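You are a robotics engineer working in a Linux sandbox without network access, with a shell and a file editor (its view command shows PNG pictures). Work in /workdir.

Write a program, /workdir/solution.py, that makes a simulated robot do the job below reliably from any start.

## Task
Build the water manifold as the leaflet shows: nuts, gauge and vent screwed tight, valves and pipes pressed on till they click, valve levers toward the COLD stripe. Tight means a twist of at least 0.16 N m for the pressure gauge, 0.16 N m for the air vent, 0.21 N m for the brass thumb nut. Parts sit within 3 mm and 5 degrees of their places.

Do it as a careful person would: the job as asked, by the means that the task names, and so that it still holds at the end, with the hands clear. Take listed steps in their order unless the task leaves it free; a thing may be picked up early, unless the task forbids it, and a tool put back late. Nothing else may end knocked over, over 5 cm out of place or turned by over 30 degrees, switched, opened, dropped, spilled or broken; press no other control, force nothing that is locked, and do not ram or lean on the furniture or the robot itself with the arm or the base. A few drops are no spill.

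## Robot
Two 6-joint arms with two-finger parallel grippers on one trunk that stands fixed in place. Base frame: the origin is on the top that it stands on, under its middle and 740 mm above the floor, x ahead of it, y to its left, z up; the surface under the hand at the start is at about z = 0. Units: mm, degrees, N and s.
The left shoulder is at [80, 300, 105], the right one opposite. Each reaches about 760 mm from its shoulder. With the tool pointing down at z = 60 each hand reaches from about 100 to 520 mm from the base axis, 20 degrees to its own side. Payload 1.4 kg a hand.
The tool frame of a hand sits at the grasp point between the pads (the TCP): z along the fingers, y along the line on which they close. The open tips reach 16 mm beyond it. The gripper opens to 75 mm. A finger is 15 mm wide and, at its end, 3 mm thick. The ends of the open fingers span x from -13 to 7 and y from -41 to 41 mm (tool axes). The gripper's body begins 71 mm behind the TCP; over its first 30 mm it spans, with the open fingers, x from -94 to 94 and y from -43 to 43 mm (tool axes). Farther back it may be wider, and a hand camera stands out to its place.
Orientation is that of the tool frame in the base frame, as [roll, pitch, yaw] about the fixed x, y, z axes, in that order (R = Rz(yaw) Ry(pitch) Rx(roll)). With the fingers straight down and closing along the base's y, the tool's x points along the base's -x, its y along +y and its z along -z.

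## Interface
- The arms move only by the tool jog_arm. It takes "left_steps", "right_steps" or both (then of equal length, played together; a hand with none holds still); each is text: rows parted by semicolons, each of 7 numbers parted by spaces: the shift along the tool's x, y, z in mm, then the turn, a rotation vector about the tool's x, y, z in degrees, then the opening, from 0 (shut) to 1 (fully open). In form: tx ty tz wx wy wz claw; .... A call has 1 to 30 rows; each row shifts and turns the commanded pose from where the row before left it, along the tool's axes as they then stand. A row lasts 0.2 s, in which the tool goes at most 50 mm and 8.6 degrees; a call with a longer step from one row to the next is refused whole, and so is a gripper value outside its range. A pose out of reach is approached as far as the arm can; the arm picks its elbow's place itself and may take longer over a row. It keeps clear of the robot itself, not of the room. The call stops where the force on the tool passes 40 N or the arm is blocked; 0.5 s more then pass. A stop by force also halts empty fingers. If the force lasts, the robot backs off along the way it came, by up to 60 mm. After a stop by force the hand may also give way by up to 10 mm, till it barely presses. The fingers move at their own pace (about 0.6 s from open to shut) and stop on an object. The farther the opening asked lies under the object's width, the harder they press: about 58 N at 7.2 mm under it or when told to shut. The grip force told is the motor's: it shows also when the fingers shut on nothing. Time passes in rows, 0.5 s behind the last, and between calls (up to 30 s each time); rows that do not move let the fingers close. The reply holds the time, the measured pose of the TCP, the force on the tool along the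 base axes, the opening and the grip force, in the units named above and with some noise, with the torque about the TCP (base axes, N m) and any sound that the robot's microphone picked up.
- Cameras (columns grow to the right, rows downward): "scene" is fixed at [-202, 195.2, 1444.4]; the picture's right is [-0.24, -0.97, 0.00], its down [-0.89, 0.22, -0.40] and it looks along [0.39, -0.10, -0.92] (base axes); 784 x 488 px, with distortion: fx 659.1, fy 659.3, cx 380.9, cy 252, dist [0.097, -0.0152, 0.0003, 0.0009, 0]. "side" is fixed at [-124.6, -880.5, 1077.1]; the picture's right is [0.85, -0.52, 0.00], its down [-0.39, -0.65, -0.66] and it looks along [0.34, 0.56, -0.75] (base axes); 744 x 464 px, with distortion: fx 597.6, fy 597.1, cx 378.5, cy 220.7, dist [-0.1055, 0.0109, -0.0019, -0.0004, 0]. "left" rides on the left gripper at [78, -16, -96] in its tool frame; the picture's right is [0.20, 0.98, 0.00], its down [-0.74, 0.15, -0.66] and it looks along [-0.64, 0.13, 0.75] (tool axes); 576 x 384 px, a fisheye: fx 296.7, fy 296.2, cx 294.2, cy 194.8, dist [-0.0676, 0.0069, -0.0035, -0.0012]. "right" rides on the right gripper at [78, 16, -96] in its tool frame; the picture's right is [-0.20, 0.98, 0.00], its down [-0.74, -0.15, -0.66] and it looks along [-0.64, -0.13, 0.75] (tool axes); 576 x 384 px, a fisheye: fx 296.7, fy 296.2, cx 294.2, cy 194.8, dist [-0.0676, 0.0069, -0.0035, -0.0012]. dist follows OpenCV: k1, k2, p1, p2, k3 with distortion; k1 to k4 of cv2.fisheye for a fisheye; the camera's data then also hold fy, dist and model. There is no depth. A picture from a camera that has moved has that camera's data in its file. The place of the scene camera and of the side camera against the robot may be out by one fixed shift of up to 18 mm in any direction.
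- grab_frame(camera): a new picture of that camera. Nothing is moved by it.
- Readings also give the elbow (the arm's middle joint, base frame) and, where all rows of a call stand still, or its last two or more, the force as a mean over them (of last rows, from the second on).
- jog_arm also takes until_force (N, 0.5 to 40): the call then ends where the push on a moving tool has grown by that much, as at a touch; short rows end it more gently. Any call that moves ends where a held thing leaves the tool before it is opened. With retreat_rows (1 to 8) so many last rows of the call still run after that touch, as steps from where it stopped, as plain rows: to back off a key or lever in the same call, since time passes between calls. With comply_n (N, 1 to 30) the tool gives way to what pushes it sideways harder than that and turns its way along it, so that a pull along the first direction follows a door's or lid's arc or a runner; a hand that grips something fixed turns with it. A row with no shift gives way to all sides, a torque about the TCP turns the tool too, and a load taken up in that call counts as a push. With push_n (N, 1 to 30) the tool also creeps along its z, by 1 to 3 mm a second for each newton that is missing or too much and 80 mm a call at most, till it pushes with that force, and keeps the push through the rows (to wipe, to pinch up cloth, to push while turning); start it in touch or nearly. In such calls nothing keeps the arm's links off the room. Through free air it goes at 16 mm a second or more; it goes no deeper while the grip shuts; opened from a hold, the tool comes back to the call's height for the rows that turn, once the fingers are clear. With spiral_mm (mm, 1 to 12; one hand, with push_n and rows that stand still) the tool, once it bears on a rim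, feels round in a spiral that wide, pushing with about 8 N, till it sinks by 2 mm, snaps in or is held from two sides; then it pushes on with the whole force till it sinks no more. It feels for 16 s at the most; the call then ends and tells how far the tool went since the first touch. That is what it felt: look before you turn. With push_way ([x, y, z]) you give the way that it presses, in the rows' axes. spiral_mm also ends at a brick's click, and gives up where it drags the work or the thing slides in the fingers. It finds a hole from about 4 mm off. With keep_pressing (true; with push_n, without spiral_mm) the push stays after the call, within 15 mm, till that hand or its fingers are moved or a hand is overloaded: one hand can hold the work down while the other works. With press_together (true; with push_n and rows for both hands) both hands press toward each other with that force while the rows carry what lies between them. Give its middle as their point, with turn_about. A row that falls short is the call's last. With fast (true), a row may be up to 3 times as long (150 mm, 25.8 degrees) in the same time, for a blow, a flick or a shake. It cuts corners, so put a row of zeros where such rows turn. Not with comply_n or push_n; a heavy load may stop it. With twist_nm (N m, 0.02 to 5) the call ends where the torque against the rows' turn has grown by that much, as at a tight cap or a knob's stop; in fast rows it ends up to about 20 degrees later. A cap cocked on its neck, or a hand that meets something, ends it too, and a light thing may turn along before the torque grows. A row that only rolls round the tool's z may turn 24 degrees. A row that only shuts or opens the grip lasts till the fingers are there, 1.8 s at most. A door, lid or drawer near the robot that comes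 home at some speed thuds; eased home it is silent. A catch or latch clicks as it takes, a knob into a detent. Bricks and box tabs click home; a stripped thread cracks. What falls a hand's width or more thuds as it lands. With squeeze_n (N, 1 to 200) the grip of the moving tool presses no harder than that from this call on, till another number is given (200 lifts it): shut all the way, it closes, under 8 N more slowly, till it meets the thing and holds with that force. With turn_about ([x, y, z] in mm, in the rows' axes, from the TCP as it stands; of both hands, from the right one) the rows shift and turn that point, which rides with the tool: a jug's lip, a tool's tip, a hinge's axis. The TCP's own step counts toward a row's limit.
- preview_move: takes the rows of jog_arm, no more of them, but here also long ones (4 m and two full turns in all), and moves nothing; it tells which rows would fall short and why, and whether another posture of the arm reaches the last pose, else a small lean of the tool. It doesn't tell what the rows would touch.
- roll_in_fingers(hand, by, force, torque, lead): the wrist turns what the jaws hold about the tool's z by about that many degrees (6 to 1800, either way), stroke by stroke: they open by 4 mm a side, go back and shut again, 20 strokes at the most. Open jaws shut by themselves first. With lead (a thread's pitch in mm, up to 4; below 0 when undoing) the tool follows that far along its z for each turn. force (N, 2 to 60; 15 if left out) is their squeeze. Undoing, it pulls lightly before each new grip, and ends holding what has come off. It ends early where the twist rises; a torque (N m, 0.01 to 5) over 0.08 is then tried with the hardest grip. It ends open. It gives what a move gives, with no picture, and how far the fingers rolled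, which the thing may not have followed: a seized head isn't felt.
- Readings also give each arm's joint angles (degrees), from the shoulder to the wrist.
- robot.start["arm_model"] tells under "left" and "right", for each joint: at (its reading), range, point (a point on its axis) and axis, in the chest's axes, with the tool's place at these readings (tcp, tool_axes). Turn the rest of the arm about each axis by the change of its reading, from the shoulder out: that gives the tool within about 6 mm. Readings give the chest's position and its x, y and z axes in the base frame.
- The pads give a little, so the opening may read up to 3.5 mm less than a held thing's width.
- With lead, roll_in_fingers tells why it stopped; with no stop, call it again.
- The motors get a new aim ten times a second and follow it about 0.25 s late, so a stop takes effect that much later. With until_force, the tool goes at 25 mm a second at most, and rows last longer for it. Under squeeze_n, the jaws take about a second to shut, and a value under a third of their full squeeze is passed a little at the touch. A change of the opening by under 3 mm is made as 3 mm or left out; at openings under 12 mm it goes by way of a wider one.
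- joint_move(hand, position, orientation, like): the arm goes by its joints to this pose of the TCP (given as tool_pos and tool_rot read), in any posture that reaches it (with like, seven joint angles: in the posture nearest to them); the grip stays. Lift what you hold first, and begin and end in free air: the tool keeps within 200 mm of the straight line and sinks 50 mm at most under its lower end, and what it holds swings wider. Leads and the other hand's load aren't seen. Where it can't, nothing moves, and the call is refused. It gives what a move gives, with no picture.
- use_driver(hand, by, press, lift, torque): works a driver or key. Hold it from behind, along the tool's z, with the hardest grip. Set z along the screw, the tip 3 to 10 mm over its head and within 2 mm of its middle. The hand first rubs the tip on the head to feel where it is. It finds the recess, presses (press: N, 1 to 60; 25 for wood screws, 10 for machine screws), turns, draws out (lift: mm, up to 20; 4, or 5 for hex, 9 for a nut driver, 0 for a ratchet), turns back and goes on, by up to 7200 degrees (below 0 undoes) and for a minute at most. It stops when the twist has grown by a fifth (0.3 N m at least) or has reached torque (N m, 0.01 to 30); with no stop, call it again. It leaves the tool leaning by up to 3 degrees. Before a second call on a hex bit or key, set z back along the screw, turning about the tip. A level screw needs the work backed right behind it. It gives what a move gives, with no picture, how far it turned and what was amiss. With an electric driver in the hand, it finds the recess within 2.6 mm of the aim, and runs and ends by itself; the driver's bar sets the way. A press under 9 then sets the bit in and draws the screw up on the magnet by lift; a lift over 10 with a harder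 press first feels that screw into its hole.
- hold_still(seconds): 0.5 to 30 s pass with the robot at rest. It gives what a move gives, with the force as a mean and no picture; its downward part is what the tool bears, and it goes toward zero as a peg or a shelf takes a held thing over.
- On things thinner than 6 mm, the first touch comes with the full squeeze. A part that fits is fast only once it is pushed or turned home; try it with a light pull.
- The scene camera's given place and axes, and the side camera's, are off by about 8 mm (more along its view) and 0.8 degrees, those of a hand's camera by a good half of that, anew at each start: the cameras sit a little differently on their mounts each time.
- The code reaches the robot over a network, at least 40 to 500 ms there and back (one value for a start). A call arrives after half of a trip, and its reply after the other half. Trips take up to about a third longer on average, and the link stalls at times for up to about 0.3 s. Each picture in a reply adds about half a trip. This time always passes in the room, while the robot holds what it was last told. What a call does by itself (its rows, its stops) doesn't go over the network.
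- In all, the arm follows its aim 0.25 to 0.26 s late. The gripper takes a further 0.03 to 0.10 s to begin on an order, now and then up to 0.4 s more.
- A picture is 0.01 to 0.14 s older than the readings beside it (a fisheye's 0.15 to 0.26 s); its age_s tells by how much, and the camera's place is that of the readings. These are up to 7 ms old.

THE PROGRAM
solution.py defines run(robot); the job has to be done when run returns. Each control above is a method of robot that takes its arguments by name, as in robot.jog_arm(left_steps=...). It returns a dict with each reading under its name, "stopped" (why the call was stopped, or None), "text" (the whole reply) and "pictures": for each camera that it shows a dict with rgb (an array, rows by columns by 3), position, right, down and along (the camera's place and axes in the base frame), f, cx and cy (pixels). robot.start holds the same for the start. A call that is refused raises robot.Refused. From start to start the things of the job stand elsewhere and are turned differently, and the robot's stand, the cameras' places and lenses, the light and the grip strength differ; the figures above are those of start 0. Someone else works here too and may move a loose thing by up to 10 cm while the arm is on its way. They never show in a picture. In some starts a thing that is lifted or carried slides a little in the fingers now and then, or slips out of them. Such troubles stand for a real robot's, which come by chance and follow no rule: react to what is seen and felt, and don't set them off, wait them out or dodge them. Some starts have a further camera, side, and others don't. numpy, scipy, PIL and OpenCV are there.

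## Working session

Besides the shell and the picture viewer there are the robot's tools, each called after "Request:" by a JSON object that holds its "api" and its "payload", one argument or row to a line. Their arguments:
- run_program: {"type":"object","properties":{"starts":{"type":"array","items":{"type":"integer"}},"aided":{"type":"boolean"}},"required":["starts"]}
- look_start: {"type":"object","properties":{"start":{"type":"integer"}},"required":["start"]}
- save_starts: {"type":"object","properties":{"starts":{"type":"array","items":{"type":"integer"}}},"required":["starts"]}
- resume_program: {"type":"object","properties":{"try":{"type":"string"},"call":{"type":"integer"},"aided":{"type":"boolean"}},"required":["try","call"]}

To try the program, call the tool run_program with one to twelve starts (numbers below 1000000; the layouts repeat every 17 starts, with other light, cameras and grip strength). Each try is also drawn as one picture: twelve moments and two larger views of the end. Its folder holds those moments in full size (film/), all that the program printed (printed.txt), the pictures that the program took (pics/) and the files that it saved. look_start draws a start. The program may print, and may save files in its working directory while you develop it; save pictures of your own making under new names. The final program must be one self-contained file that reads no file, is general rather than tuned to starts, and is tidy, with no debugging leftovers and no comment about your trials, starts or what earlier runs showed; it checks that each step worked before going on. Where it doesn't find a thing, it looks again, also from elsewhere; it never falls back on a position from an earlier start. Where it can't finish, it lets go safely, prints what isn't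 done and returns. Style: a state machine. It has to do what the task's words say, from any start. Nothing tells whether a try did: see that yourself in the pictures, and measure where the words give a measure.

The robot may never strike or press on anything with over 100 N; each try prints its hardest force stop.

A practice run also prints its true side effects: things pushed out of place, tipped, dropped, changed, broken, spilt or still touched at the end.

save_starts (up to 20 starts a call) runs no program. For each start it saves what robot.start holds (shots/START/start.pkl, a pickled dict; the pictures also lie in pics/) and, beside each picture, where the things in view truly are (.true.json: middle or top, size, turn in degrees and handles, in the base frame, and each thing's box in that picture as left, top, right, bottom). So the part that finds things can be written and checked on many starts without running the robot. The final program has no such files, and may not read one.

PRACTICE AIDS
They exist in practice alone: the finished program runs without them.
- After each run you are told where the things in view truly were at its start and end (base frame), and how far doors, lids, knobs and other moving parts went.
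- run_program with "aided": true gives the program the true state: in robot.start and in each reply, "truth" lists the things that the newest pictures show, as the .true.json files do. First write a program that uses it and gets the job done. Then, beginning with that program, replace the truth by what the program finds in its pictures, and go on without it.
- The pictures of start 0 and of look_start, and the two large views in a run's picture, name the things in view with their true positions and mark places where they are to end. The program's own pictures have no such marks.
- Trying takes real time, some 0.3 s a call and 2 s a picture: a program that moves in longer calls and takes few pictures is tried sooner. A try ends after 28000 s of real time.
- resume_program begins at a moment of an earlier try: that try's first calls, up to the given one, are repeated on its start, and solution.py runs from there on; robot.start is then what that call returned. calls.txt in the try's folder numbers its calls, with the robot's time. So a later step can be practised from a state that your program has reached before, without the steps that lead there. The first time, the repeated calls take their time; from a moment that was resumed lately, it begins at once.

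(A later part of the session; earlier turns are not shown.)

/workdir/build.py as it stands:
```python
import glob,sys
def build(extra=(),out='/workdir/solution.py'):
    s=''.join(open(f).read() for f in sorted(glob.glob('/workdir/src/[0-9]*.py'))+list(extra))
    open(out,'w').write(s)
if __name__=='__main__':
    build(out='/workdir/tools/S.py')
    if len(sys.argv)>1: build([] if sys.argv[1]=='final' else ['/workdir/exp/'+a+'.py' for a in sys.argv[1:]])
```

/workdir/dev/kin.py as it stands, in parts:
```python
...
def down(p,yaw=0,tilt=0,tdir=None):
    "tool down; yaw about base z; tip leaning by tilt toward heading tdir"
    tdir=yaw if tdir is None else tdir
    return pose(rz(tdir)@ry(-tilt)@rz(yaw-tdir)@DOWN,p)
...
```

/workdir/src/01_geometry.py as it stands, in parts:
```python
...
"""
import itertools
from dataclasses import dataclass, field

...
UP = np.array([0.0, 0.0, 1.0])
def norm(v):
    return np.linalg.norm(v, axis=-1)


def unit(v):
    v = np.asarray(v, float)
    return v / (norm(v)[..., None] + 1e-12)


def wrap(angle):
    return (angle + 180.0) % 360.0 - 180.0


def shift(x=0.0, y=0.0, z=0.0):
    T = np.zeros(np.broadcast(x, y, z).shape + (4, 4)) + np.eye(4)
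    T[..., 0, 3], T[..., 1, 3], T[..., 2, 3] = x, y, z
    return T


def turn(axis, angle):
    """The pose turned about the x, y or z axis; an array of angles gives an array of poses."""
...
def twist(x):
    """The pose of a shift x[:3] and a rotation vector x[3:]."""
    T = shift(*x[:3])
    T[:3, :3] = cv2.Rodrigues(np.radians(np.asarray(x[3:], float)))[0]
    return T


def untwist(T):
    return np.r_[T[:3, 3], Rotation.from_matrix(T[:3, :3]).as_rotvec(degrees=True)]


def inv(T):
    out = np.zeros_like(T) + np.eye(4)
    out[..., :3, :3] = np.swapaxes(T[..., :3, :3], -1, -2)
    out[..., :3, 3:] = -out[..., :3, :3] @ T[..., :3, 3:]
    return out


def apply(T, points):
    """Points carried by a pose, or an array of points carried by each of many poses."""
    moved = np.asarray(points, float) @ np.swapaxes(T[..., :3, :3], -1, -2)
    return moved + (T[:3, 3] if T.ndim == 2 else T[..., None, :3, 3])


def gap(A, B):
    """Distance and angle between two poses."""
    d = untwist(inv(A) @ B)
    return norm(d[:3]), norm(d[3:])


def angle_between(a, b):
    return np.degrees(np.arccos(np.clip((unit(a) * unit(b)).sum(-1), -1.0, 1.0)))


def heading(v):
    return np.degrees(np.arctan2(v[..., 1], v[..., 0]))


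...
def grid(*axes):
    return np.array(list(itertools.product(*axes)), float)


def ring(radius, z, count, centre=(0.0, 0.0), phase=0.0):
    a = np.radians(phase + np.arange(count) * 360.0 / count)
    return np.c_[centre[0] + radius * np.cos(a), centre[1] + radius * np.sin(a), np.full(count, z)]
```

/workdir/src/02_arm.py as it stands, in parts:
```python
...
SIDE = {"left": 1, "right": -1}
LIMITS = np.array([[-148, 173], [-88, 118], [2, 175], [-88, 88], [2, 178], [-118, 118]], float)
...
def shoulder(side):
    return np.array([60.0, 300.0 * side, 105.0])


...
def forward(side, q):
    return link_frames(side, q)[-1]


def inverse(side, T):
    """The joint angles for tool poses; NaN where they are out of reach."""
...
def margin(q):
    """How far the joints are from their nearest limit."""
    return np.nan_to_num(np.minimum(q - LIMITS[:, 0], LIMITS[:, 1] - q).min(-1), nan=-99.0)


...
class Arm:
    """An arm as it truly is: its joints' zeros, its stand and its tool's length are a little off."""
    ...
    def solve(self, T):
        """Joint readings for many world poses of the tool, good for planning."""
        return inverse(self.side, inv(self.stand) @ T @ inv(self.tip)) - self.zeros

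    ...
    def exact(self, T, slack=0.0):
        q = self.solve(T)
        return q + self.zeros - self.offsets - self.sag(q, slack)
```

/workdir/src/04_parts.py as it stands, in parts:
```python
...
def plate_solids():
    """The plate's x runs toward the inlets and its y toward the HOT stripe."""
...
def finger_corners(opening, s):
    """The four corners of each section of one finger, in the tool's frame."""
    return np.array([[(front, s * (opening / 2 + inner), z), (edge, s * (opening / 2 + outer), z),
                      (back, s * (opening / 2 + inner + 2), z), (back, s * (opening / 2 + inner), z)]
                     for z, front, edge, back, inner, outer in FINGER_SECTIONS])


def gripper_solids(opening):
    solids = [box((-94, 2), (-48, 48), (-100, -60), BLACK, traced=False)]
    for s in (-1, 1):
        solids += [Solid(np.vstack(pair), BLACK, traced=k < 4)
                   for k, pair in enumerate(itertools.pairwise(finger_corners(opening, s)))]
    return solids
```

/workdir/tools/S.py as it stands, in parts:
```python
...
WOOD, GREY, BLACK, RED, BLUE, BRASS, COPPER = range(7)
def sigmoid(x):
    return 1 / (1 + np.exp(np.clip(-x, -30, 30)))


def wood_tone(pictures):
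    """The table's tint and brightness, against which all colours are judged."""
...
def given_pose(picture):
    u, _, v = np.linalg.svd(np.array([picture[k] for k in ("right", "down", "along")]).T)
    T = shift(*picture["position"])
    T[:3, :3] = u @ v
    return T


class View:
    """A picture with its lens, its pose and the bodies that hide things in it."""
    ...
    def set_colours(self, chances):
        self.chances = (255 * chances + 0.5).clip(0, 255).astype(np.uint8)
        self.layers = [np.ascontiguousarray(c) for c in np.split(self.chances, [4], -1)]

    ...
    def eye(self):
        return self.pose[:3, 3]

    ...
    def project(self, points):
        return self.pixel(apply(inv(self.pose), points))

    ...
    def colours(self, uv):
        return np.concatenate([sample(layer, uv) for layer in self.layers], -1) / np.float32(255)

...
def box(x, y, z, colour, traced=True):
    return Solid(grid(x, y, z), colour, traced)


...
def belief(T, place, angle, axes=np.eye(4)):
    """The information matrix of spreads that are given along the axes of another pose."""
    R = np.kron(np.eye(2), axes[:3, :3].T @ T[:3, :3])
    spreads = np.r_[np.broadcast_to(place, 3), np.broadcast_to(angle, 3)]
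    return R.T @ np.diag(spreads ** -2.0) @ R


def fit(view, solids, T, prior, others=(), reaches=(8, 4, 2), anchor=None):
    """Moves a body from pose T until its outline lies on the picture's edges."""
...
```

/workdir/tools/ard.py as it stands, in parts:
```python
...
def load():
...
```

```bash
cd /workdir/src && sed -i 's/USUAL = np.array(.*/USUAL = np.array([-0.15, 0.25, -0.2, 0, -0.2, 0.15, 0, 0.8, -1.2, 0, -0.65, -1.4])/' 02_arm.py && cat > 05_terrain.py <<'E'


# ------------------------------------------------------------------- obstacles and free paths

CELL = 2.5
CORNER = np.array([-250.0, -1100.0])
MAP_SHAPE = (440, 840)
TALL = 2000.0
TIGHT, NEAR, WIDE, ROOMY = range(4)
MARGINS = (2.5, 7.5, 15.0, 45.0)
HEADROOM = (1.5, 1.5, 10.0, 35.0)
PARKED = np.array([0.0, -50.0, 100.0, -10.0, 90.0, 0.0])
BODY_POINTS = np.vstack([
    grid((-84, -58, -32, -4), (-38, -13, 13, 38), (-70,)), grid((-84, -4), (-38, 38), (-90,)),
    ring(20, -110, 6, (-44, 0)), ring(20, -145, 6, (-44, 0)),
    grid((0, 25, 50), (0,), (-105,)), grid((76, 94), (-22, 0, 22), (-100, -114))])


def cells(xy):
    """Row and column of places in the maps."""
    index = ((xy - CORNER) / CELL + 0.5).astype(np.int32)
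    return (np.clip(index[..., 0], 0, MAP_SHAPE[0] - 1), np.clip(index[..., 1], 0, MAP_SHAPE[1] - 1))


def map_places():
    return np.moveaxis(np.indices(MAP_SHAPE), 0, -1) * CELL + CORNER


def grown(heights, by):
    square, cross = np.ones((3, 3), np.uint8), cv2.getStructuringElement(cv2.MORPH_CROSS, (3, 3))
    for k in range(round(by / CELL)):
        heights = cv2.dilate(heights, square if k % 2 else cross)
    return heights


def height_map(bodies):
    pieces = [apply(T, piece) for solids, T in bodies for solid in solids for piece in solid.pieces]
    heights = np.zeros(MAP_SHAPE, np.float32)
    for P in sorted(pieces, key=lambda P: P[:, 2].max()):
        corners = ((P[:, 1::-1] - CORNER[::-1]) / CELL).round().astype(np.int32)
        cv2.fillConvexPoly(heights, cv2.convexHull(corners), max(float(P[:, 2].max()), 0.0))
    return heights


def finger_points(opening):
    """Points all over both fingers, close enough together that no part fits between them."""
    points = []
    for s in (-1, 1):
        corners = finger_corners(opening, s)
        for a, b, count in zip(corners, corners[1:], (1, 2, 1, 2, 2)):
            for section in np.linspace(a, b, count, endpoint=False):
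                front, edge, back, _ = section
                steps = int(norm(edge - back) / 13) + 2
                points += [front, *np.linspace(edge, back, steps)]
        points += list(np.linspace(*corners[-1, 1:3], 5))
    return np.array(points)


class Terrain:
    """How high everything stands that one arm has to keep clear of."""

    def __init__(self, heights, arm):
        self.arm, self.maps = arm, []
        heights = heights.copy()
        self.add_column(heights, shoulder(-arm.side), 65)
        self.add_column(heights, (-15, 0), 55)
        self.links = grown(heights, MARGINS[ROOMY])
        self.add_column(heights, shoulder(arm.side), 55)
        for before, now in itertools.pairwise((0,) + MARGINS[:ROOMY]):
            heights = grown(heights, now - before)
            self.maps.append(heights)
        self.maps.append(self.links)

    @staticmethod
    def add_column(heights, place, radius):
        row, column = cells(np.asarray(place, float)[:2])
        cv2.circle(heights, (int(column), int(row)), round(radius / CELL), TALL, -1)

    def clear(self, points, level):
        floor = self.maps[level][cells(points[..., :2])] + HEADROOM[level]
        return (points[..., 2] >= floor).all(-1)

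    def admits(self, q, opening, level, load=None):
        """Which of many postures leave room for the arm, its fingers and the points it carries."""
        ok = margin(q) > 1.0
        frames = self.arm.frames(q[ok])
        elbow, wrist, roll, tool = frames[2], frames[3], frames[5], frames[6] @ self.arm.tip
        links = np.concatenate([apply(elbow, [(0, 0, 0), (-60, 0, 80), (-60, 0, 160)]),
                                apply(wrist, [(0, 0, 0)]), apply(roll, [(0, 0, 0)])], -2)
        free = self.clear(links, ROOMY) & self.clear(apply(tool, BODY_POINTS), WIDE)
        points = finger_points(opening) if load is None else np.vstack([finger_points(opening), load])
        free[free] = self.clear(apply(tool[free], points), level)
        ok[ok] = free
        return ok


def raised(q, by, drawn_in=0.0):
    """The posture with the shoulder leaned back, which lifts the hand."""
    lifted = q + np.array([0, -by - drawn_in, drawn_in, 0, 0, 0])
    return np.clip(lifted, LIMITS[:, 0] + 3, LIMITS[:, 1] - 3) if by or drawn_in else q


JOINT_SWEEP = np.array([8.0, 8.0, 7.0, 4.5, 3.5, 3.0])


def travel_cost(a, b):
    return norm((a - b) * JOINT_SWEEP)


def find_path(terrain, start, goal, opening, load=None):
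    """Joint waypoints from start to goal, or None. Margins narrow only close to both ends."""
    known = {}

    def free(a, b):
        key = (a.tobytes(), b.tobytes())
        if key not in known:
            q = np.linspace(a, b, int(travel_cost(a, b) / 12) + 2)
            away = np.minimum(travel_cost(q, start), travel_cost(q, goal))
            known[key] = all(terrain.admits(q[(away > low) & (away <= high)], opening, level, load).all()
                             for low, high, level in ((70, 1e9, WIDE), (35, 70, NEAR), (12, 35, TIGHT)))
        return known[key]

    def cost(path):
        return sum(travel_cost(a, b) for a, b in itertools.pairwise(path))

    lifts = [(0, 0), (5, 0), (10, 0), (18, 0), (30, 0), (45, 0), (12, 20), (25, 35)]
    exits = [q for q in (raised(start, *lift) for lift in lifts) if free(start, q)]
    entries = [q for q in (raised(goal, *lift) for lift in lifts) if free(q, goal)]
    paths = [[start, a, b, goal] for a in exits for b in entries]
    for path in sorted(paths, key=cost):
        if free(path[1], path[2]):
            return path
    chance = np.random.default_rng(len(known))
    stops = np.clip(raised((start + goal) / 2, 25) + chance.normal(0, 1, (400, 6)) * [30, 25, 30, 30, 30, 60],
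                    LIMITS[:, 0] + 3, LIMITS[:, 1] - 3)
    stops = stops[terrain.admits(stops, opening, WIDE, load)]
    for stop in sorted(stops, key=lambda q: cost([start, q, goal]))[:60]:
        before = next((a for a in exits if free(a, stop)), None)
        after = None if before is None else next((b for b in entries if free(stop, b)), None)
        if after is not None:
            return [start, before, stop, after, goal]
    return None
E
python - <<'E'
s=open('01_geometry.py').read()
s=s.replace("import itertools\n","import functools\nimport itertools\n"); open('01_geometry.py','w').write(s)
s=open('05_terrain.py').read()
s=s.replace("def finger_points","@functools.cache\ndef finger_points"); open('05_terrain.py','w').write(s)
s=open('04_parts.py').read()
s=s.replace("def gripper_solids","@functools.cache\ndef gripper_solids"); open('04_parts.py','w').write(s)
E
cat > 06_hand.py <<'E'


# ------------------------------------------------------------------------------------- hands

FULL_OPENING = 75.0
FRICTION_LAG = np.array([0.33, 0.65, 0.7, 0.5, 0.48, 0.52])


class Setback(Exception):
    """A step did not come off; the state machine looks again and starts that part anew."""


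class Hand:
    """One arm with its gripper and camera."""

    def __init__(self, robot, name):
        self.robot, self.name, self.side = robot, name, SIDE[name]
        self.arm, self.opening, self.slack = Arm(self.side), FULL_OPENING, 0.0
        self.reply = robot.start
        self.aim = self.read_pose()
        self.q = inverse(self.side, self.aim)
        self.last_way = np.zeros(6)
        self.mount = inv(self.aim) @ given_pose(robot.start["pictures"][name])
        self.tone = wood_tone([robot.start["pictures"][name]["rgb"]])
        self.load, self.grasp = None, None

    def reading(self, what):
        return self.reply[f"{self.name}_{what}"]

    def read_pose(self):
        T = shift(*self.reading("tool_pos"))
        T[:3, :3] = Rotation.from_euler("xyz", self.reading("tool_rot"), degrees=True).as_matrix()
        return T

    @property
    def tool(self):
        return self.arm.tool(self.q, self.slack)

    @property
    def width(self):
        return float(self.reading("grip_width"))

    def note(self, reply):
        self.reply = reply
        q = inverse(self.side, self.read_pose())
        moved, self.q = q - self.q, q
        self.slack = float(np.clip(self.slack - moved[0] / Arm.PLAY[0], -1, 1))
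        self.last_way = np.where(np.abs(moved) > 0.12, np.sign(moved), self.last_way)

    def rows(self, poses):
        """The text that takes the commanded pose through these read poses."""
        lines = []
        for T in poses:
            step = np.r_[untwist(inv(self.aim) @ T), self.opening / FULL_OPENING]
            lines.append(" ".join(f"{value:.4f}" for value in step))
            self.aim = T
        return "; ".join(lines)

    def play(self, poses, **options):
        """Runs through read poses, and tells why that stopped early, if it did."""
        for first in range(0, len(poses), 30):
            steps = {f"{self.name}_steps": self.rows(poses[first:first + 30])}
            self.note(self.robot.jog_arm(**steps, **options))
            if self.reply["stopped"]:
                self.aim = self.read_pose()
                return self.reply["stopped"]
        return None

    def pause(self):
        self.note(self.robot.hold_still(seconds=0.5))

    def set_opening(self, opening, **options):
        self.opening = float(np.clip(opening, 0, FULL_OPENING))
        self.play([self.aim], **options)

    def paced(self, waypoints, mm, degrees):
        """Read poses along a joint path, one a row, gentle at both ends."""
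        q = np.vstack([np.linspace(a, b, int(travel_cost(a, b) / 5) + 2)
                       for a, b in itertools.pairwise(waypoints)])
        T = forward(self.side, q)
        step = inv(T[:-1]) @ T[1:]
        turns = np.degrees(Rotation.from_matrix(step[:, :3, :3]).magnitude())
        rows = np.r_[0, np.cumsum(np.maximum(norm(step[:, :3, 3]) / mm, turns / degrees) + 1e-9)]
        for count in itertools.count(1):
            k = np.arange(count)
            speeds = np.minimum(1, 0.33 * (1 + np.minimum(k, k[::-1])))
            if speeds.sum() >= rows[-1]:
                break
        marks = np.cumsum(speeds) * rows[-1] / speeds.sum()
        return list(forward(self.side, np.stack([np.interp(marks, rows, joint) for joint in q.T], 1)))

    def follow(self, waypoints, pace):
        """Moves along a joint path, with the end led on by what friction will hold back."""
        way = np.sign(waypoints[-1] - next(
            (q for q in waypoints[::-1] if travel_cost(q, waypoints[-1]) > 1), waypoints[-1]))
        path = [inverse(self.side, self.aim), *waypoints[1:-1], waypoints[-1] + 0.7 * way * FRICTION_LAG]
        stopped = self.play(self.paced(path, *pace), fast=pace[0] > 48)
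        self.last_way = np.where(way != 0, way, self.last_way)
        if stopped:
            raise Setback(f"the {self.name} arm was stopped: {stopped}")

    def line(self, goal, mm):
        """Read poses that take the tool straight to a world pose, with friction allowed for."""
        wanted = self.arm.exact(goal, self.slack)
        if margin(wanted) < 0:
            raise Setback(f"the {self.name} arm does not reach")
        change = wanted - self.q
        way = np.where(np.abs(change) > 0.07, np.sign(change), 0)
        lead = inverse(self.side, self.aim) - self.q
        ahead = np.where(way == self.last_way, np.maximum(way * lead, 0.5 * FRICTION_LAG),
                         way * lead + 1.7 * FRICTION_LAG)
        lead = np.where(way == 0, lead - change, way * np.minimum(ahead, 2.5))
        start, end = forward(self.side, self.q + lead), forward(self.side, wanted + lead)
        move = untwist(inv(start) @ end)
        count = int(max(norm(move[:3]) / min(mm, 35), norm(move[3:]) / 5)) + 1
        return [start @ twist(move * k / count) for k in range(1, count + 1)]

    def glide(self, goal, mm=25.0, **options):
        return self.play(self.line(goal, mm), **options)

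    def settle(self, goal, within=0.7, tries=3):
        """Glides to a world pose until the tool is that close to it."""
        for _ in range(tries):
            distance, angle = gap(self.tool, goal)
            if distance < within and angle < within:
                break
            if self.glide(goal):
                raise Setback(f"the {self.name} hand met something")

    def picture(self):
        return self.robot.grab_frame(camera=self.name)["pictures"][self.name]

    def view_of(self, picture, q, slack):
        tool = self.arm.tool(q, slack)
        view = View(picture, tool @ self.mount, self.tone)
        view.cover = [(gripper_solids(round(self.width)), tool)]
        return view

    def look(self):
        self.pause()
        return self.view_of(self.picture(), self.q, self.slack)

    def find_mount(self, pictures):
        """Places the camera on the hand by the open fingers, which stand still in its pictures."""
        self.tone = wood_tone([p["rgb"] for p in pictures])
        steady = np.mean([p["rgb"] for p in pictures], 0).astype(np.uint8)
        view = View({**pictures[0], "rgb": steady}, self.mount, self.tone)
        light = np.log(steady[..., 1] + 4.0)
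        dark = sigmoid((np.percentile(light[200:300, 120:460], 30) + 0.3 - light) / 0.08)
        view.set_colours(np.eye(7)[WOOD] * (1 - dark[..., None]) + np.eye(7)[BLACK] * dark[..., None])
        fingers = fit(view, gripper_solids(75), np.eye(4), belief(np.eye(4), 4, 0.5),
                      reaches=(20, 12, 8, 5, 3, 2, 2))
        if fingers.score > 0.6:
            self.mount = inv(fingers.pose) @ self.mount
        return fingers.score > 0.6


class Calibration:
    """A Kalman filter over the errors of both arms and the plate's place, fed with plate views."""

    def __init__(self, hands, plate):
        self.hands = hands
        self.state = np.r_[Arm.USUAL, Arm.USUAL, plate[:2, 3], heading(plate[:3, 0])]
        self.covariance = np.diag(np.r_[Arm.SPREAD, Arm.SPREAD, 50, 50, 10] ** 2)

    @staticmethod
    def plate_of(state):
        return shift(*state[24:26]) @ turn("z", state[26])

    @property
    def plate(self):
        return self.plate_of(self.state)

    def loosen(self, mm, degrees, plate=None):
        """Allows for the plate having been moved."""
        self.covariance[24:, 24:] += np.diag([mm, mm, degrees]) ** 2
        if plate is not None:
            self.state[24:] = np.r_[plate[:2, 3], heading(plate[:3, 0])]

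    def update(self, hand, q, slack, view, found):
        first = 12 * self.hands.index(hand)
        used = np.r_[first:first + 12, 24:27]
        measured = inv(view.pose) @ found.pose

        def miss(state):
            camera = Arm(hand.side, state[first:first + 12]).tool(q, slack) @ hand.mount
            return untwist(inv(self.plate_of(state)) @ camera @ measured)

        lever = np.eye(6)
        lever[:3, 3:] = np.radians(np.cross((measured @ shift())[:3, 3] @ -measured[:3, :3], np.eye(3)).T)
        noise = (np.linalg.inv(found.information + np.eye(6) * 1e-4)
                 + lever @ np.diag([0.45] * 3 + [0.13] * 3) ** 2 @ lever.T)
        state, steps = self.state, np.eye(27)
        for _ in range(3):
            error, J = miss(state), np.zeros((6, 27))
            J[:, used] = np.stack([(miss(state + 0.01 * steps[k]) - error) * 100 for k in used], 1)
            spread = J @ self.covariance @ J.T + noise
            surprise = error + J @ (self.state - state)
            if surprise @ np.linalg.solve(spread, surprise) > 40:
                self.loosen(3, 1)
                spread = J @ self.covariance @ J.T + noise
            gain = self.covariance @ J.T @ np.linalg.inv(spread)
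            state = self.state - gain @ surprise
        if surprise @ np.linalg.solve(spread, surprise) > 100:
            return False
        self.state, self.covariance = state, self.covariance - gain @ spread @ gain.T
        for k, each in enumerate(self.hands):
            each.arm = Arm(each.side, state[12 * k:12 * k + 12])
        return True


def viewpoints(arm, target, distance):
    """Postures whose camera sees a point between the fingertips, and how steeply each looks down."""
    yaw, tilt, way = grid(range(-180, 180, 15), (0, 12, 24, 36, 50, 65), range(-90, 91, 30)).T
    outward = heading(np.asarray(target) - shoulder(arm.side))
    T = turn("z", outward + way) @ turn("y", 180 - tilt) @ turn("z", yaw)
    sight = T[:, :3, :3] @ unit([-0.43, 0.1 * arm.side, 0.9])
    T[:, :3, 3] = target - sight * distance - T[:, :3, :3] @ [78, -16 * arm.side, -96]
    return arm.solve(T), angle_between(sight, -UP)
E
sed -i 's/np.cross((measured @ shift())\[:3, 3\] @ -measured\[:3, :3\], np.eye(3))/np.cross(inv(measured)[:3, 3], np.eye(3))/' 06_hand.py
cat > ../exp/base.py <<'E'


import pickle, time
np.set_printoptions(precision=2,suppress=True,linewidth=170)
def tpose(t,z=0): return shift(*t['centre'][:2],z)@turn('z',t['yaw'])
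def tbody(t):
    a,b,c=t['size']
    if t['tilt']>60 and 'clamp' not in t['name']: a=b=max(t['size'])
    return [box((-a/2,a/2),(-b/2,b/2),(0,t['foot_top_z'][1]),GREY)],tpose(t)
PLATE=plate_solids()
def coarse(v,T):
    g=np.array([(x,y,4.) for x in range(-90,91,10) for y in(67,-67)]); best=None
    sh=np.c_[grid(range(-60,61,4),range(-60,61,4),[0])]
    for a in range(-8,9,2):
        c=v.colours(v.project(apply(T@turn('z',a),g)[None]+sh[:,None]))
        sc=c[:,::2,RED].sum(1)+c[:,1::2,BLUE].sum(1)-norm(sh)*.01; i=sc.argmax()
        if best is None or sc[i]>best[0]: best=(sc[i],shift(*sh[i])@T@turn('z',a))
    return best[1]
class Lab:
    def __init__(s,robot):
        s.robot=robot; s.hands=[Hand(robot,n) for n in SIDE]; s.log=[]; s.truth=robot.start['truth']
        s.cal=Calibration(s.hands,tpose(s.get('backplate')[0])); s.skip=[]
    def get(s,name): return [t for t in s.truth if name in t['name']]
    def terrain(s,h,skip=()):
        H=height_map([tbody(t) for t in s.truth if t not in skip and 'backplate' not in t['name']]+[(PLATE,s.cal.plate)])
        P=map_places(); H[(P[...,0]>560)&(np.abs(P[...,1]-s.ly)<230)]=TALL
        return Terrain(H,h.arm)
    ly=0
    def go(s,h,q,load=None,pace=(90,17),skip=()):
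        p=find_path(s.terrain(h,skip),h.q,q,round(h.opening),load)
        if p is None: raise Setback('no path')
        h.follow(p,pace)
    def vp(s,h,target,dist,steep=20,head=None,far=None):
        q,st=viewpoints(h.arm,np.array(target,float),dist); ok=s.terrain(h).admits(q,75,WIDE)&(margin(q)>4)
        if not ok.any(): return None
        q,st=q[ok],st[ok]; c=np.abs(st-steep)*8+travel_cost(q,h.q)*.1
        if head is not None:
            cam=(h.arm.frames(q)[-1]@h.mount)[:,:3,3]; c+=np.abs(wrap(heading(np.array(target)-cam)-head))*4
        return q[c.argmin()]
    def snap(s,h,tag):
        h.pause(); g=s.robot.grab_frame(camera=h.name); p=g['pictures'][h.name]; s.truth=g.get('truth') or s.truth
        s.log.append(dict(tag=tag,hand=h.name,pic=p,q=h.q,slack=h.slack,width=h.width,truth=s.truth,tool=h.tool,mount=h.mount,tone=h.tone,plate=s.cal.plate)); return p
    def calibrate(s,h):
        shots=[]
        for k,hd in enumerate((-90,-30,30,90,150)):
            out=heading(s.cal.plate[:3,3]-shoulder(h.side))
            for d in (260,340,450):
                q=s.vp(h,s.cal.plate[:3,3],d,25,out+hd)
                if q is not None: break
            if q is None: continue
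            s.go(h,q); shots.append((s.snap(h,'plate'),h.q,h.slack))
        ok=h.find_mount([x[0] for x in shots]); sc=[]
        for p,q,sl in shots:
            v=h.view_of(p,q,sl); T=coarse(v,s.cal.plate); f=fit(v,PLATE,T,belief(T,30,6),reaches=(25,14,8,5,3,2,2))
            sc.append((round(f.score,2),f.score>.5 and s.cal.update(h,q,sl,v,f)))
        print(h.name,ok,sc,s.cal.state[24:])
    def park(s,h): s.go(h,PARKED)
    def dump(s): pickle.dump(s.log,open('log.pkl','wb'))
E
cat > ../exp/closeups.py <<'E'
def run(robot):
    L=Lab(robot)
    try:
        for h in L.hands: L.park(h)
        L.log.append(dict(tag='scene',pic=robot.grab_frame(camera='scene')['pictures']['scene']))
        for h in L.hands:
            L.calibrate(h); seen={}
            for t in sorted(L.truth,key=lambda t:t['centre'][1]):
                c=np.array(t['centre'],float); k=t['name'].split()[-1]
                if c[1]*h.side<0 or 'backplate' in t['name'] or seen.get(k,0)>=(1 if k=='tail' else 2) or norm((c-shoulder(h.side))[:2])>450: continue
                seen[k]=seen.get(k,0)+1
                for hd in (-80,0,80):
                    for d in ((210,260) if k=='bar' else (160,200,240)):
                        q=L.vp(h,c,d,(45 if hd==0 else 25),heading(c-shoulder(h.side))+hd)
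                        if q is not None: break
                    if q is None: continue
                    try: L.go(h,q)
                    except Setback as e: print(e); continue
                    L.snap(h,t['name'])
                    if hd==0:
                        goal=h.arm.tool(q); e=[gap(h.tool,goal)[0]]
                        for i in range(3): h.glide(goal); e.append(gap(h.tool,goal)[0])
                        for dz in (12,4,0):
                            try: h.glide(shift(z=dz)@goal)
                            except Setback: break
                            e.append(gap(h.tool,shift(z=dz)@goal)[0])
                        if seen[k]==1: print(np.array(e).round(1))
            L.park(h)
    finally: L.dump()
E
cd .. && python build.py base closeups && cat > tools/fake.py <<'E'
"kinematic stand-in for the robot, to catch plain bugs before a real try"
import pickle,numpy as np,json,sys,importlib.util
spec=importlib.util.spec_from_file_location('sol','/workdir/solution.py'); S=importlib.util.module_from_spec(spec); sys.modules['sol']=S; spec.loader.exec_module(S)
class R:
    class Refused(Exception): pass
    def __init__(s,n):
        s.start=pickle.load(open(f'/workdir/shots/{n}/start.pkl','rb')); s.start['truth']=json.load(open(f'/workdir/shots/{n}/pics/000_scene.true.json'))['things']; s.r=dict(s.start); s.t=0; s.T={}
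        for h in S.SIDE:
            T=S.shift(*s.r[h+'_tool_pos']); T[:3,:3]=S.Rotation.from_euler('xyz',s.r[h+'_tool_rot'],degrees=True).as_matrix(); s.T[h]=T
    def jog_arm(s,**k):
        for h in S.SIDE:
            if h+'_steps' in k:
                for row in k[h+'_steps'].split(';'):
                    x=np.array(row.split(),float); m=3 if k.get('fast') else 1; assert S.norm(x[:3])<=50*m and S.norm(x[3:6])<=8.6*m,x
                    s.T[h]=s.T[h]@S.twist(x[:6]); s.t+=.2
                s.r[h+'_tool_pos']=list(s.T[h][:3,3]); s.r[h+'_tool_rot']=list(S.Rotation.from_matrix(s.T[h][:3,:3]).as_euler('xyz',degrees=True))
        s.t+=.7; return dict(s.r,stopped=None,time_s=s.t)
    def hold_still(s,seconds): s.t+=seconds+.2; return dict(s.r,stopped=None)
    def grab_frame(s,camera): return dict(pictures=s.start['pictures'])
import os,time; os.chdir('/tmp'); r=R(int(sys.argv[1])); t=time.time(); S.run(r); print('robot s',r.t,'cpu',time.time()-t)
E
python tools/fake.py 0
```

```text
Traceback (most recent call last):
  File "/workdir/tools/fake.py", line 20, in <module>
    import os,time; os.chdir('/tmp'); r=R(int(sys.argv[1])); t=time.time(); S.run(r); print('robot s',r.t,'cpu',time.time()-t)
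                                                                            ~~~~~^^^
  File "/workdir/solution.py", line 999, in run
    for h in L.hands: L.park(h)
                      ~~~~~~^^^
  File "/workdir/solution.py", line 994, in park
    def park(s,h): s.go(h,PARKED)
                   ~~~~^^^^^^^^^^
  File "/workdir/solution.py", line 968, in go
    if p is None: raise Setback('no path')
                  ^^^^^^^^^^^^^^^^^^^^^^^^
sol.Setback: no path
```

```bash
cd /workdir && python - <<'E'
s=open('src/05_terrain.py').read()
s=s.replace("shoulder(arm.side), 55)","shoulder(arm.side), 55, 380.0)").replace("def add_column(heights, place, radius):","def add_column(heights, place, radius, top=TALL):").replace("round(radius / CELL), TALL, -1)","round(radius / CELL), top, -1)")
open('src/05_terrain.py','w').write(s)
E
python build.py base closeups; python tools/fake.py 0; python - <<'E'
import json
for n in range(17):
    T=json.load(open(f'/workdir/shots/{n}/pics/000_scene.true.json'))['things']
    f=lambda k:' '.join('(%d,%d|%d%s)'%(*t['centre'][:2],t['yaw'],',t%d z%d'%(t['tilt'],t['centre'][2]) if t['tilt'] not in(0,90) or k in('gauge',) and t['centre'][2]!=18 else '') for t in T if k in t['name'])
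    print(n,'P',f('backplate'),'B',f('banded'),'C',f('clamp'),'N',f('nut'),'G',f('gauge'),'V',f('vent'))
E
```

```text
left True [(0.03, False), (0.12, False), (0.07, False), (0.04, False), (0.05, False)] [319.  36. -92.]
[ 1.3  3.   3.   3.   9.3 13.2 14.6]
right True [(0.04, False), (0.03, False), (0.03, False), (0.03, False), (0.03, False)] [319.  36. -92.]
[1.9 4.4 4.6 4.6 2.3 2.3 6.3]
[2.1 4.9 5.1 5.1 2.3 2.3 6.4]
[ 0.8  1.9  1.9  1.9  6.6 10.7 13.5]
[3.8 9.3 9.2 9.3 5.4 4.1 6.1]
robot s 145.40000000000018 cpu 2.8029236793518066
0 P (319,36|-92) B (351,292|1) (465,353|-3) C (350,573|-142,t7 z10) (462,120|-22) N (609,419|-86) (497,91|31) G (318,-234|-51) V (337,-370|118)
1 P (301,95|-89) B (435,344|-1) (462,414|0) C (422,560|136,t33 z17) (481,234|163) N (301,599|-146) (653,512|95) G (191,-301|116) V (485,-205|152)
2 P (325,50|-90) B (423,296|0) (445,362|-3) C (289,609|88,t13 z18) (173,212|-37) N (265,616|-153) (466,453|-94) G (260,-171|-128) V (511,-207|-11,t95 z17)
3 P (320,-328|179) B (196,-129|167) (311,-22|6) C (402,208|-102,t10 z16) (519,133|157) N (218,91|-115) (367,225|18) G (462,-632|-174,t0 z26) V (371,-466|-74)
4 P (330,104|-89) B (338,350|-9) (580,478|20) C (159,475|-155) (293,613|-70) N (526,241|172) (470,249|-98) G (164,-387|-160) V (393,-399|96)
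5 P (380,117|-66) B (357,349|-1) (399,405|0) C (547,468|-65) (102,528|-178) N (393,588|146) (209,298|-93) G (552,-159|-39) V (513,-289|38)
6 P (325,100|-90) B (448,356|0) (396,412|1) C (464,471|92) (311,577|175,t12 z19) N (626,410|73) (381,610|-17) G (529,-200|-145) V (478,-272|-164)
7 P (335,-190|-177) B (261,136|176) (358,209|1) C (399,390|89) (214,274|67,t9 z15) N (429,310|66) (227,50|173) G (532,-364|24) V (473,-629|-41)
8 P (165,30|92) B (293,245|175) (399,305|0) C (397,497|-92) (451,410|176) N (119,397|58) (481,404|-69) G (544,-365|145) V (335,-427|-39)
9 P (272,107|88) B (165,604|178) (291,347|8) C (296,495|-106) (475,528|90) N (439,561|39) (393,416|-86) G (634,-102|161) V (105,-173|-162)
10 P (278,193|111) B (463,449|0) (348,515|-3) C (500,625|91) (208,704|-103,t88 z15) N (236,730|124) (476,365|-15) G (561,-106|44,t180 z18) V (472,62|-63)
11 P (353,177|-16) B (454,351|2) (448,415|3) C (292,579|108) (580,515|-26) N (616,480|-6) (465,548|-178) G (496,-66|-90) V (510,-232|78,t96 z16)
12 P (327,31|-88) B (381,252|1) (395,307|-2) C (212,417|22) (531,446|105) N (430,404|-91) (538,452|-101) G (491,-90|-105) V (520,-199|68)
13 P (235,14|-52) B (427,252|-3) (427,318|-2) C (440,472|-108) (311,501|-40,t8 z15) N (579,417|-70) (461,184|148) G (193,-268|-92) V (569,-257|75)
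14 P (298,-16|2) B (327,134|172) (385,212|0) C (272,404|48) (478,384|109,t11 z18) N (678,146|107) (453,377|-4) G (510,-458|108) V (470,-600|-118)
15 P (325,50|-90) B (344,280|0) (337,334|2) C (569,451|-124) (271,561|108) N (459,210|-53) (455,132|22) G (294,-351|-26) V (512,-345|22,t71 z19)
16 P (298,33|-92) B (399,235|0) (303,313|-178) C (466,470|18) (308,508|-132) N (581,419|15) (318,558|-62) G (564,-458|-91,t0 z26) V (388,-228|-46)
```

```bash
cd /workdir && cat >> exp/base.py <<'E'
TRACE=[]
_note=Hand.note
def note(s,reply):
    _note(s,reply); TRACE.append(dict(hand=s.name,aim=s.aim,q=s.q,r={k[len(s.name)+1:]:v for k,v in reply.items() if k.startswith(s.name)},t=reply.get('time_s'),text=reply.get('text'),stopped=reply.get('stopped')))
Hand.note=note
_dump=Lab.dump
def dump(s): _dump(s); pickle.dump(TRACE,open('trace.pkl','wb'))
Lab.dump=dump
E
python build.py base closeups; python tools/fake.py 12 | tail -1
```

```text
robot s 128.20000000000078 cpu 3.0078306198120117
```

Request:
{"api": "run_program", "payload": {
  "starts": [0,12,15],
  "aided": true
}}

```text
start 0: the program ran to its end; ended at 156 s after 140 calls; force stops 0; side effects: none; picture: runs/008_start0/film.png
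truly, at the start (base frame, mm): manifold backplate middle [319.0, 36.0, 34.0], turned -92.0 degrees; red banded manifold bar middle [351.0, 292.0, 27.0], turned 1.0 degrees; blue banded manifold bar middle [465.0, 353.0, 27.0], turned -3.0 degrees; clamp bar middle [350.0, 573.0, 10.0], turned -142.0 degrees; clamp bar middle [462.0, 120.0, 6.0], turned -22.0 degrees; brass thumb nut middle [609.0, 419.0, 7.0], turned -86.0 degrees; brass thumb nut middle [497.0, 91.0, 7.0], turned 31.0 degrees; pressure gauge middle [318.0, -234.0, 18.0], turned -51.0 degrees; air vent middle [337.0, -370.0, 15.0], turned 118.0 degrees; red shutoff valve middle [484.0, 1.0, 11.0], turned 99.0 degrees; red shutoff valve middle [498.0, -78.0, 11.0], turned 36.0 degrees; red shutoff valve middle [543.0, -433.0, 11.0], turned 8.0 degrees; blue shutoff valve middle [246.0, -237.0, 11.0], turned 174.0 degrees; blue shutoff valve middle [137.0, -49.0, 11.0], turned -108.0 degrees; blue shutoff valve middle [254.0, -477.0, 11.0], turned 13.0 degrees; red pipe tail middle [439.0, -195.0, 48.0], turned -90.0 degrees
truly, at the end (base frame, mm): manifold backplate middle [319.0, 36.0, 34.0], turned -92.0 degrees; red banded manifold bar middle [351.0, 292.0, 27.0], turned 1.0 degrees; blue banded manifold bar middle [465.0, 353.0, 27.0], turned -3.0 degrees; clamp bar middle [350.0, 573.0, 10.0], turned -142.0 degrees; clamp bar middle [462.0, 120.0, 6.0], turned -22.0 degrees; brass thumb nut middle [609.0, 419.0, 7.0], turned -86.0 degrees; brass thumb nut middle [497.0, 91.0, 7.0], turned 31.0 degrees; pressure gauge middle [318.0, -234.0, 18.0], turned -51.0 degrees; air vent middle [337.0, -370.0, 15.0], turned 118.0 degrees; red shutoff valve middle [484.0, 1.0, 11.0], turned 99.0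 degrees; red shutoff valve middle [498.0, -78.0, 11.0], turned 36.0 degrees; red shutoff valve middle [543.0, -433.0, 11.0], turned 8.0 degrees; blue shutoff valve middle [246.0, -237.0, 11.0], turned 174.0 degrees; blue shutoff valve middle [137.0, -49.0, 11.0], turned -108.0 degrees; blue shutoff valve middle [254.0, -477.0, 11.0], turned 13.0 degrees; red pipe tail middle [439.0, -195.0, 48.0], turned -90.0 degrees
left True [(0.86, True), (0.78, True), (0.84, True), (0.77, True), (0.83, True)] [318.22  36.55 -92.52]
[ 2.8  1.8  2.7  5.4  5.5 12.   3.5]
right True [(0.84, True), (0.84, True), (0.85, True), (0.89, True), (0.94, True)] [319.22  35.91 -92.46]
[2.1 2.1 1.2 2.9 2.7 1.6 2.1]
[1.3 1.2 1.1 1.2 1.2 2.1 5.2]
[2.6 1.  2.  0.4 2.2 2.3 1.3]
[14.8 13.2 12.8 13.   5.  10.  14. ]

start 12: the program ran to its end; ended at 144 s after 123 calls; force stops 1, the hardest at 40 N; side effects: none; picture: runs/008_start12/film.png
truly, at the start (base frame, mm): manifold backplate middle [327.0, 31.0, 34.0], turned -88.0 degrees; red banded manifold bar middle [381.0, 252.0, 27.0], turned 1.0 degrees; blue banded manifold bar middle [395.0, 307.0, 27.0], turned -2.0 degrees; clamp bar middle [212.0, 417.0, 6.0], turned 22.0 degrees; clamp bar middle [531.0, 446.0, 20.0], turned 105.0 degrees; brass thumb nut middle [430.0, 404.0, 7.0], turned -91.0 degrees; brass thumb nut middle [538.0, 452.0, 7.0], turned -101.0 degrees; pressure gauge middle [491.0, -90.0, 18.0], turned -105.0 degrees; air vent middle [520.0, -199.0, 15.0], turned 68.0 degrees; red shutoff valve middle [178.0, -11.0, 11.0], turned 59.0 degrees; red shutoff valve middle [320.0, -335.0, 11.0], turned -65.0 degrees; red shutoff valve middle [605.0, -278.0, 11.0], turned 47.0 degrees; blue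 shutoff valve middle [449.0, -556.0, 11.0], turned 73.0 degrees; blue shutoff valve middle [203.0, -387.0, 11.0], turned 176.0 degrees; blue shutoff valve middle [157.0, -315.0, 11.0], turned 57.0 degrees; red pipe tail middle [439.0, -245.0, 48.0], turned -90.0 degrees
truly, at the end (base frame, mm): manifold backplate middle [327.0, 31.0, 34.0], turned -88.0 degrees; red banded manifold bar middle [381.0, 252.0, 27.0], turned 1.0 degrees; blue banded manifold bar middle [395.0, 307.0, 27.0], turned -2.0 degrees; clamp bar middle [212.0, 417.0, 6.0], turned 22.0 degrees; clamp bar middle [531.0, 446.0, 20.0], turned 105.0 degrees; brass thumb nut middle [430.0, 404.0, 7.0], turned -91.0 degrees; brass thumb nut middle [538.0, 452.0, 7.0], turned -101.0 degrees; pressure gauge middle [491.0, -90.0, 18.0], turned -105.0 degrees; air vent middle [520.0, -199.0, 15.0], turned 68.0 degrees; red shutoff valve middle [178.0, -11.0, 11.0], turned 59.0 degrees; red shutoff valve middle [320.0, -335.0, 11.0], turned -65.0 degrees; red shutoff valve middle [605.0, -278.0, 11.0], turned 47.0 degrees; blue shutoff valve middle [449.0, -556.0, 11.0], turned 73.0 degrees; blue shutoff valve middle [203.0, -387.0, 11.0], turned 176.0 degrees; blue shutoff valve middle [157.0, -315.0, 11.0], turned 57.0 degrees; red pipe tail middle [439.0, -245.0, 48.0], turned -90.0 degrees
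left True [(0.95, True), (0.87, True), (0.85, True), (0.84, True), (0.93, True)] [326.39  31.66 -88.5 ]
[2.8 1.8 1.7 2.6 1.6 2.7 2.1]
the left arm was stopped: stopped in row 7 (left hand): the force on the tool passed its limit at 40 N (the readings are from after the stop); the commanded pose is now the measured one
[3.1 0.3 1.4 1.1 8.5 4.1 3.2]
right True [(0.82, True), (0.85, True), (0.84, True), (0.9, True), (0.95, True)] [328.18  30.22 -88.05]
[2.4 1.3 2.6 2.  1.4 1.1 0.7]
[3.7 1.6 5.9 3.1 2.8 0.8 0.3]

start 15: the program ran to its end; ended at 223 s after 155 calls; force stops 0; side effects: none; picture: runs/008_start15/film.png
truly, at the start (base frame, mm): manifold backplate middle [325.0, 50.0, 34.0], turned -90.0 degrees; red banded manifold bar middle [344.0, 280.0, 27.0], turned 0.0 degrees; blue banded manifold bar middle [337.0, 334.0, 27.0], turned 2.0 degrees; clamp bar middle [569.0, 451.0, 6.0], turned -124.0 degrees; clamp bar middle [271.0, 561.0, 6.0], turned 108.0 degrees; brass thumb nut middle [459.0, 210.0, 7.0], turned -53.0 degrees; brass thumb nut middle [455.0, 132.0, 7.0], turned 22.0 degrees; pressure gauge middle [294.0, -351.0, 18.0], turned -26.0 degrees; air vent middle [512.0, -345.0, 19.0], turned 22.0 degrees; red shutoff valve middle [498.0, -57.0, 11.0], turned 6.0 degrees; red shutoff valve middle [117.0, -122.0, 11.0], turned -115.0 degrees; red shutoff valve middle [580.0, -225.0, 11.0], turned 156.0 degrees; blue shutoff valve middle [184.0, -22.0, 11.0], turned 91.0 degrees; blue shutoff valve middle [214.0, -282.0, 11.0], turned 175.0 degrees; blue shutoff valve middle [237.0, -167.0, 11.0], turned -178.0 degrees; red pipe tail middle [444.0, -179.0, 48.0], turned -88.0 degrees
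truly, at the end (base frame, mm): manifold backplate middle [325.0, 50.0, 34.0], turned -90.0 degrees; red banded manifold bar middle [344.0, 280.0, 27.0], turned 0.0 degrees; blue banded manifold bar middle [337.0, 334.0, 27.0], turned 2.0 degrees; clamp bar middle [569.0, 451.0, 6.0], turned -124.0 degrees; clamp bar middle [271.0, 561.0, 6.0], turned 108.0 degrees; brass thumb nut middle [459.0, 210.0, 7.0], turned -53.0 degrees; brass thumb nut middle [455.0, 132.0, 7.0], turned 22.0 degrees; pressure gauge middle [294.0, -351.0, 18.0], turned -26.0 degrees; air vent middle [655.0, -536.0, 15.0], turned 129.0 degrees; red shutoff valve middle [498.0, -57.0, 11.0], turned 6.0 degrees; red shutoff valve middle [117.0, -122.0, 11.0], turned -115.0 degrees; red shutoff valve middle [580.0, -225.0, 11.0], turned 156.0 degrees; blue shutoff valve middle [184.0, -22.0, 11.0], turned 91.0 degrees; blue shutoff valve middle [214.0, -282.0, 11.0], turned 175.0 degrees; blue shutoff valve middle [237.0, -167.0, 11.0], turned -178.0 degrees; red pipe tail middle [444.0, -181.0, 48.0], turned -88.0 degrees
left True [(0.9, True), (0.84, True), (0.85, True), (0.82, True), (0.89, True)] [325.85  49.97 -89.8 ]
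[3.3 1.3 2.9 1.6 4.2 2.6 2.6]
[1.  1.5 2.  2.1 3.8 1.3 3. ]
right True [(0.86, True), (0.84, True), (0.86, True), (0.91, True), (0.95, True)] [325.89  49.34 -90.09]
[1.3 1.5 1.4 1.5 4.  1.3 1.6]
[2.1 1.8 1.7 0.7 3.4 1.6 3. ]
[14.1 12.6 12.  12.2  3.5  9.8 13.3]
```

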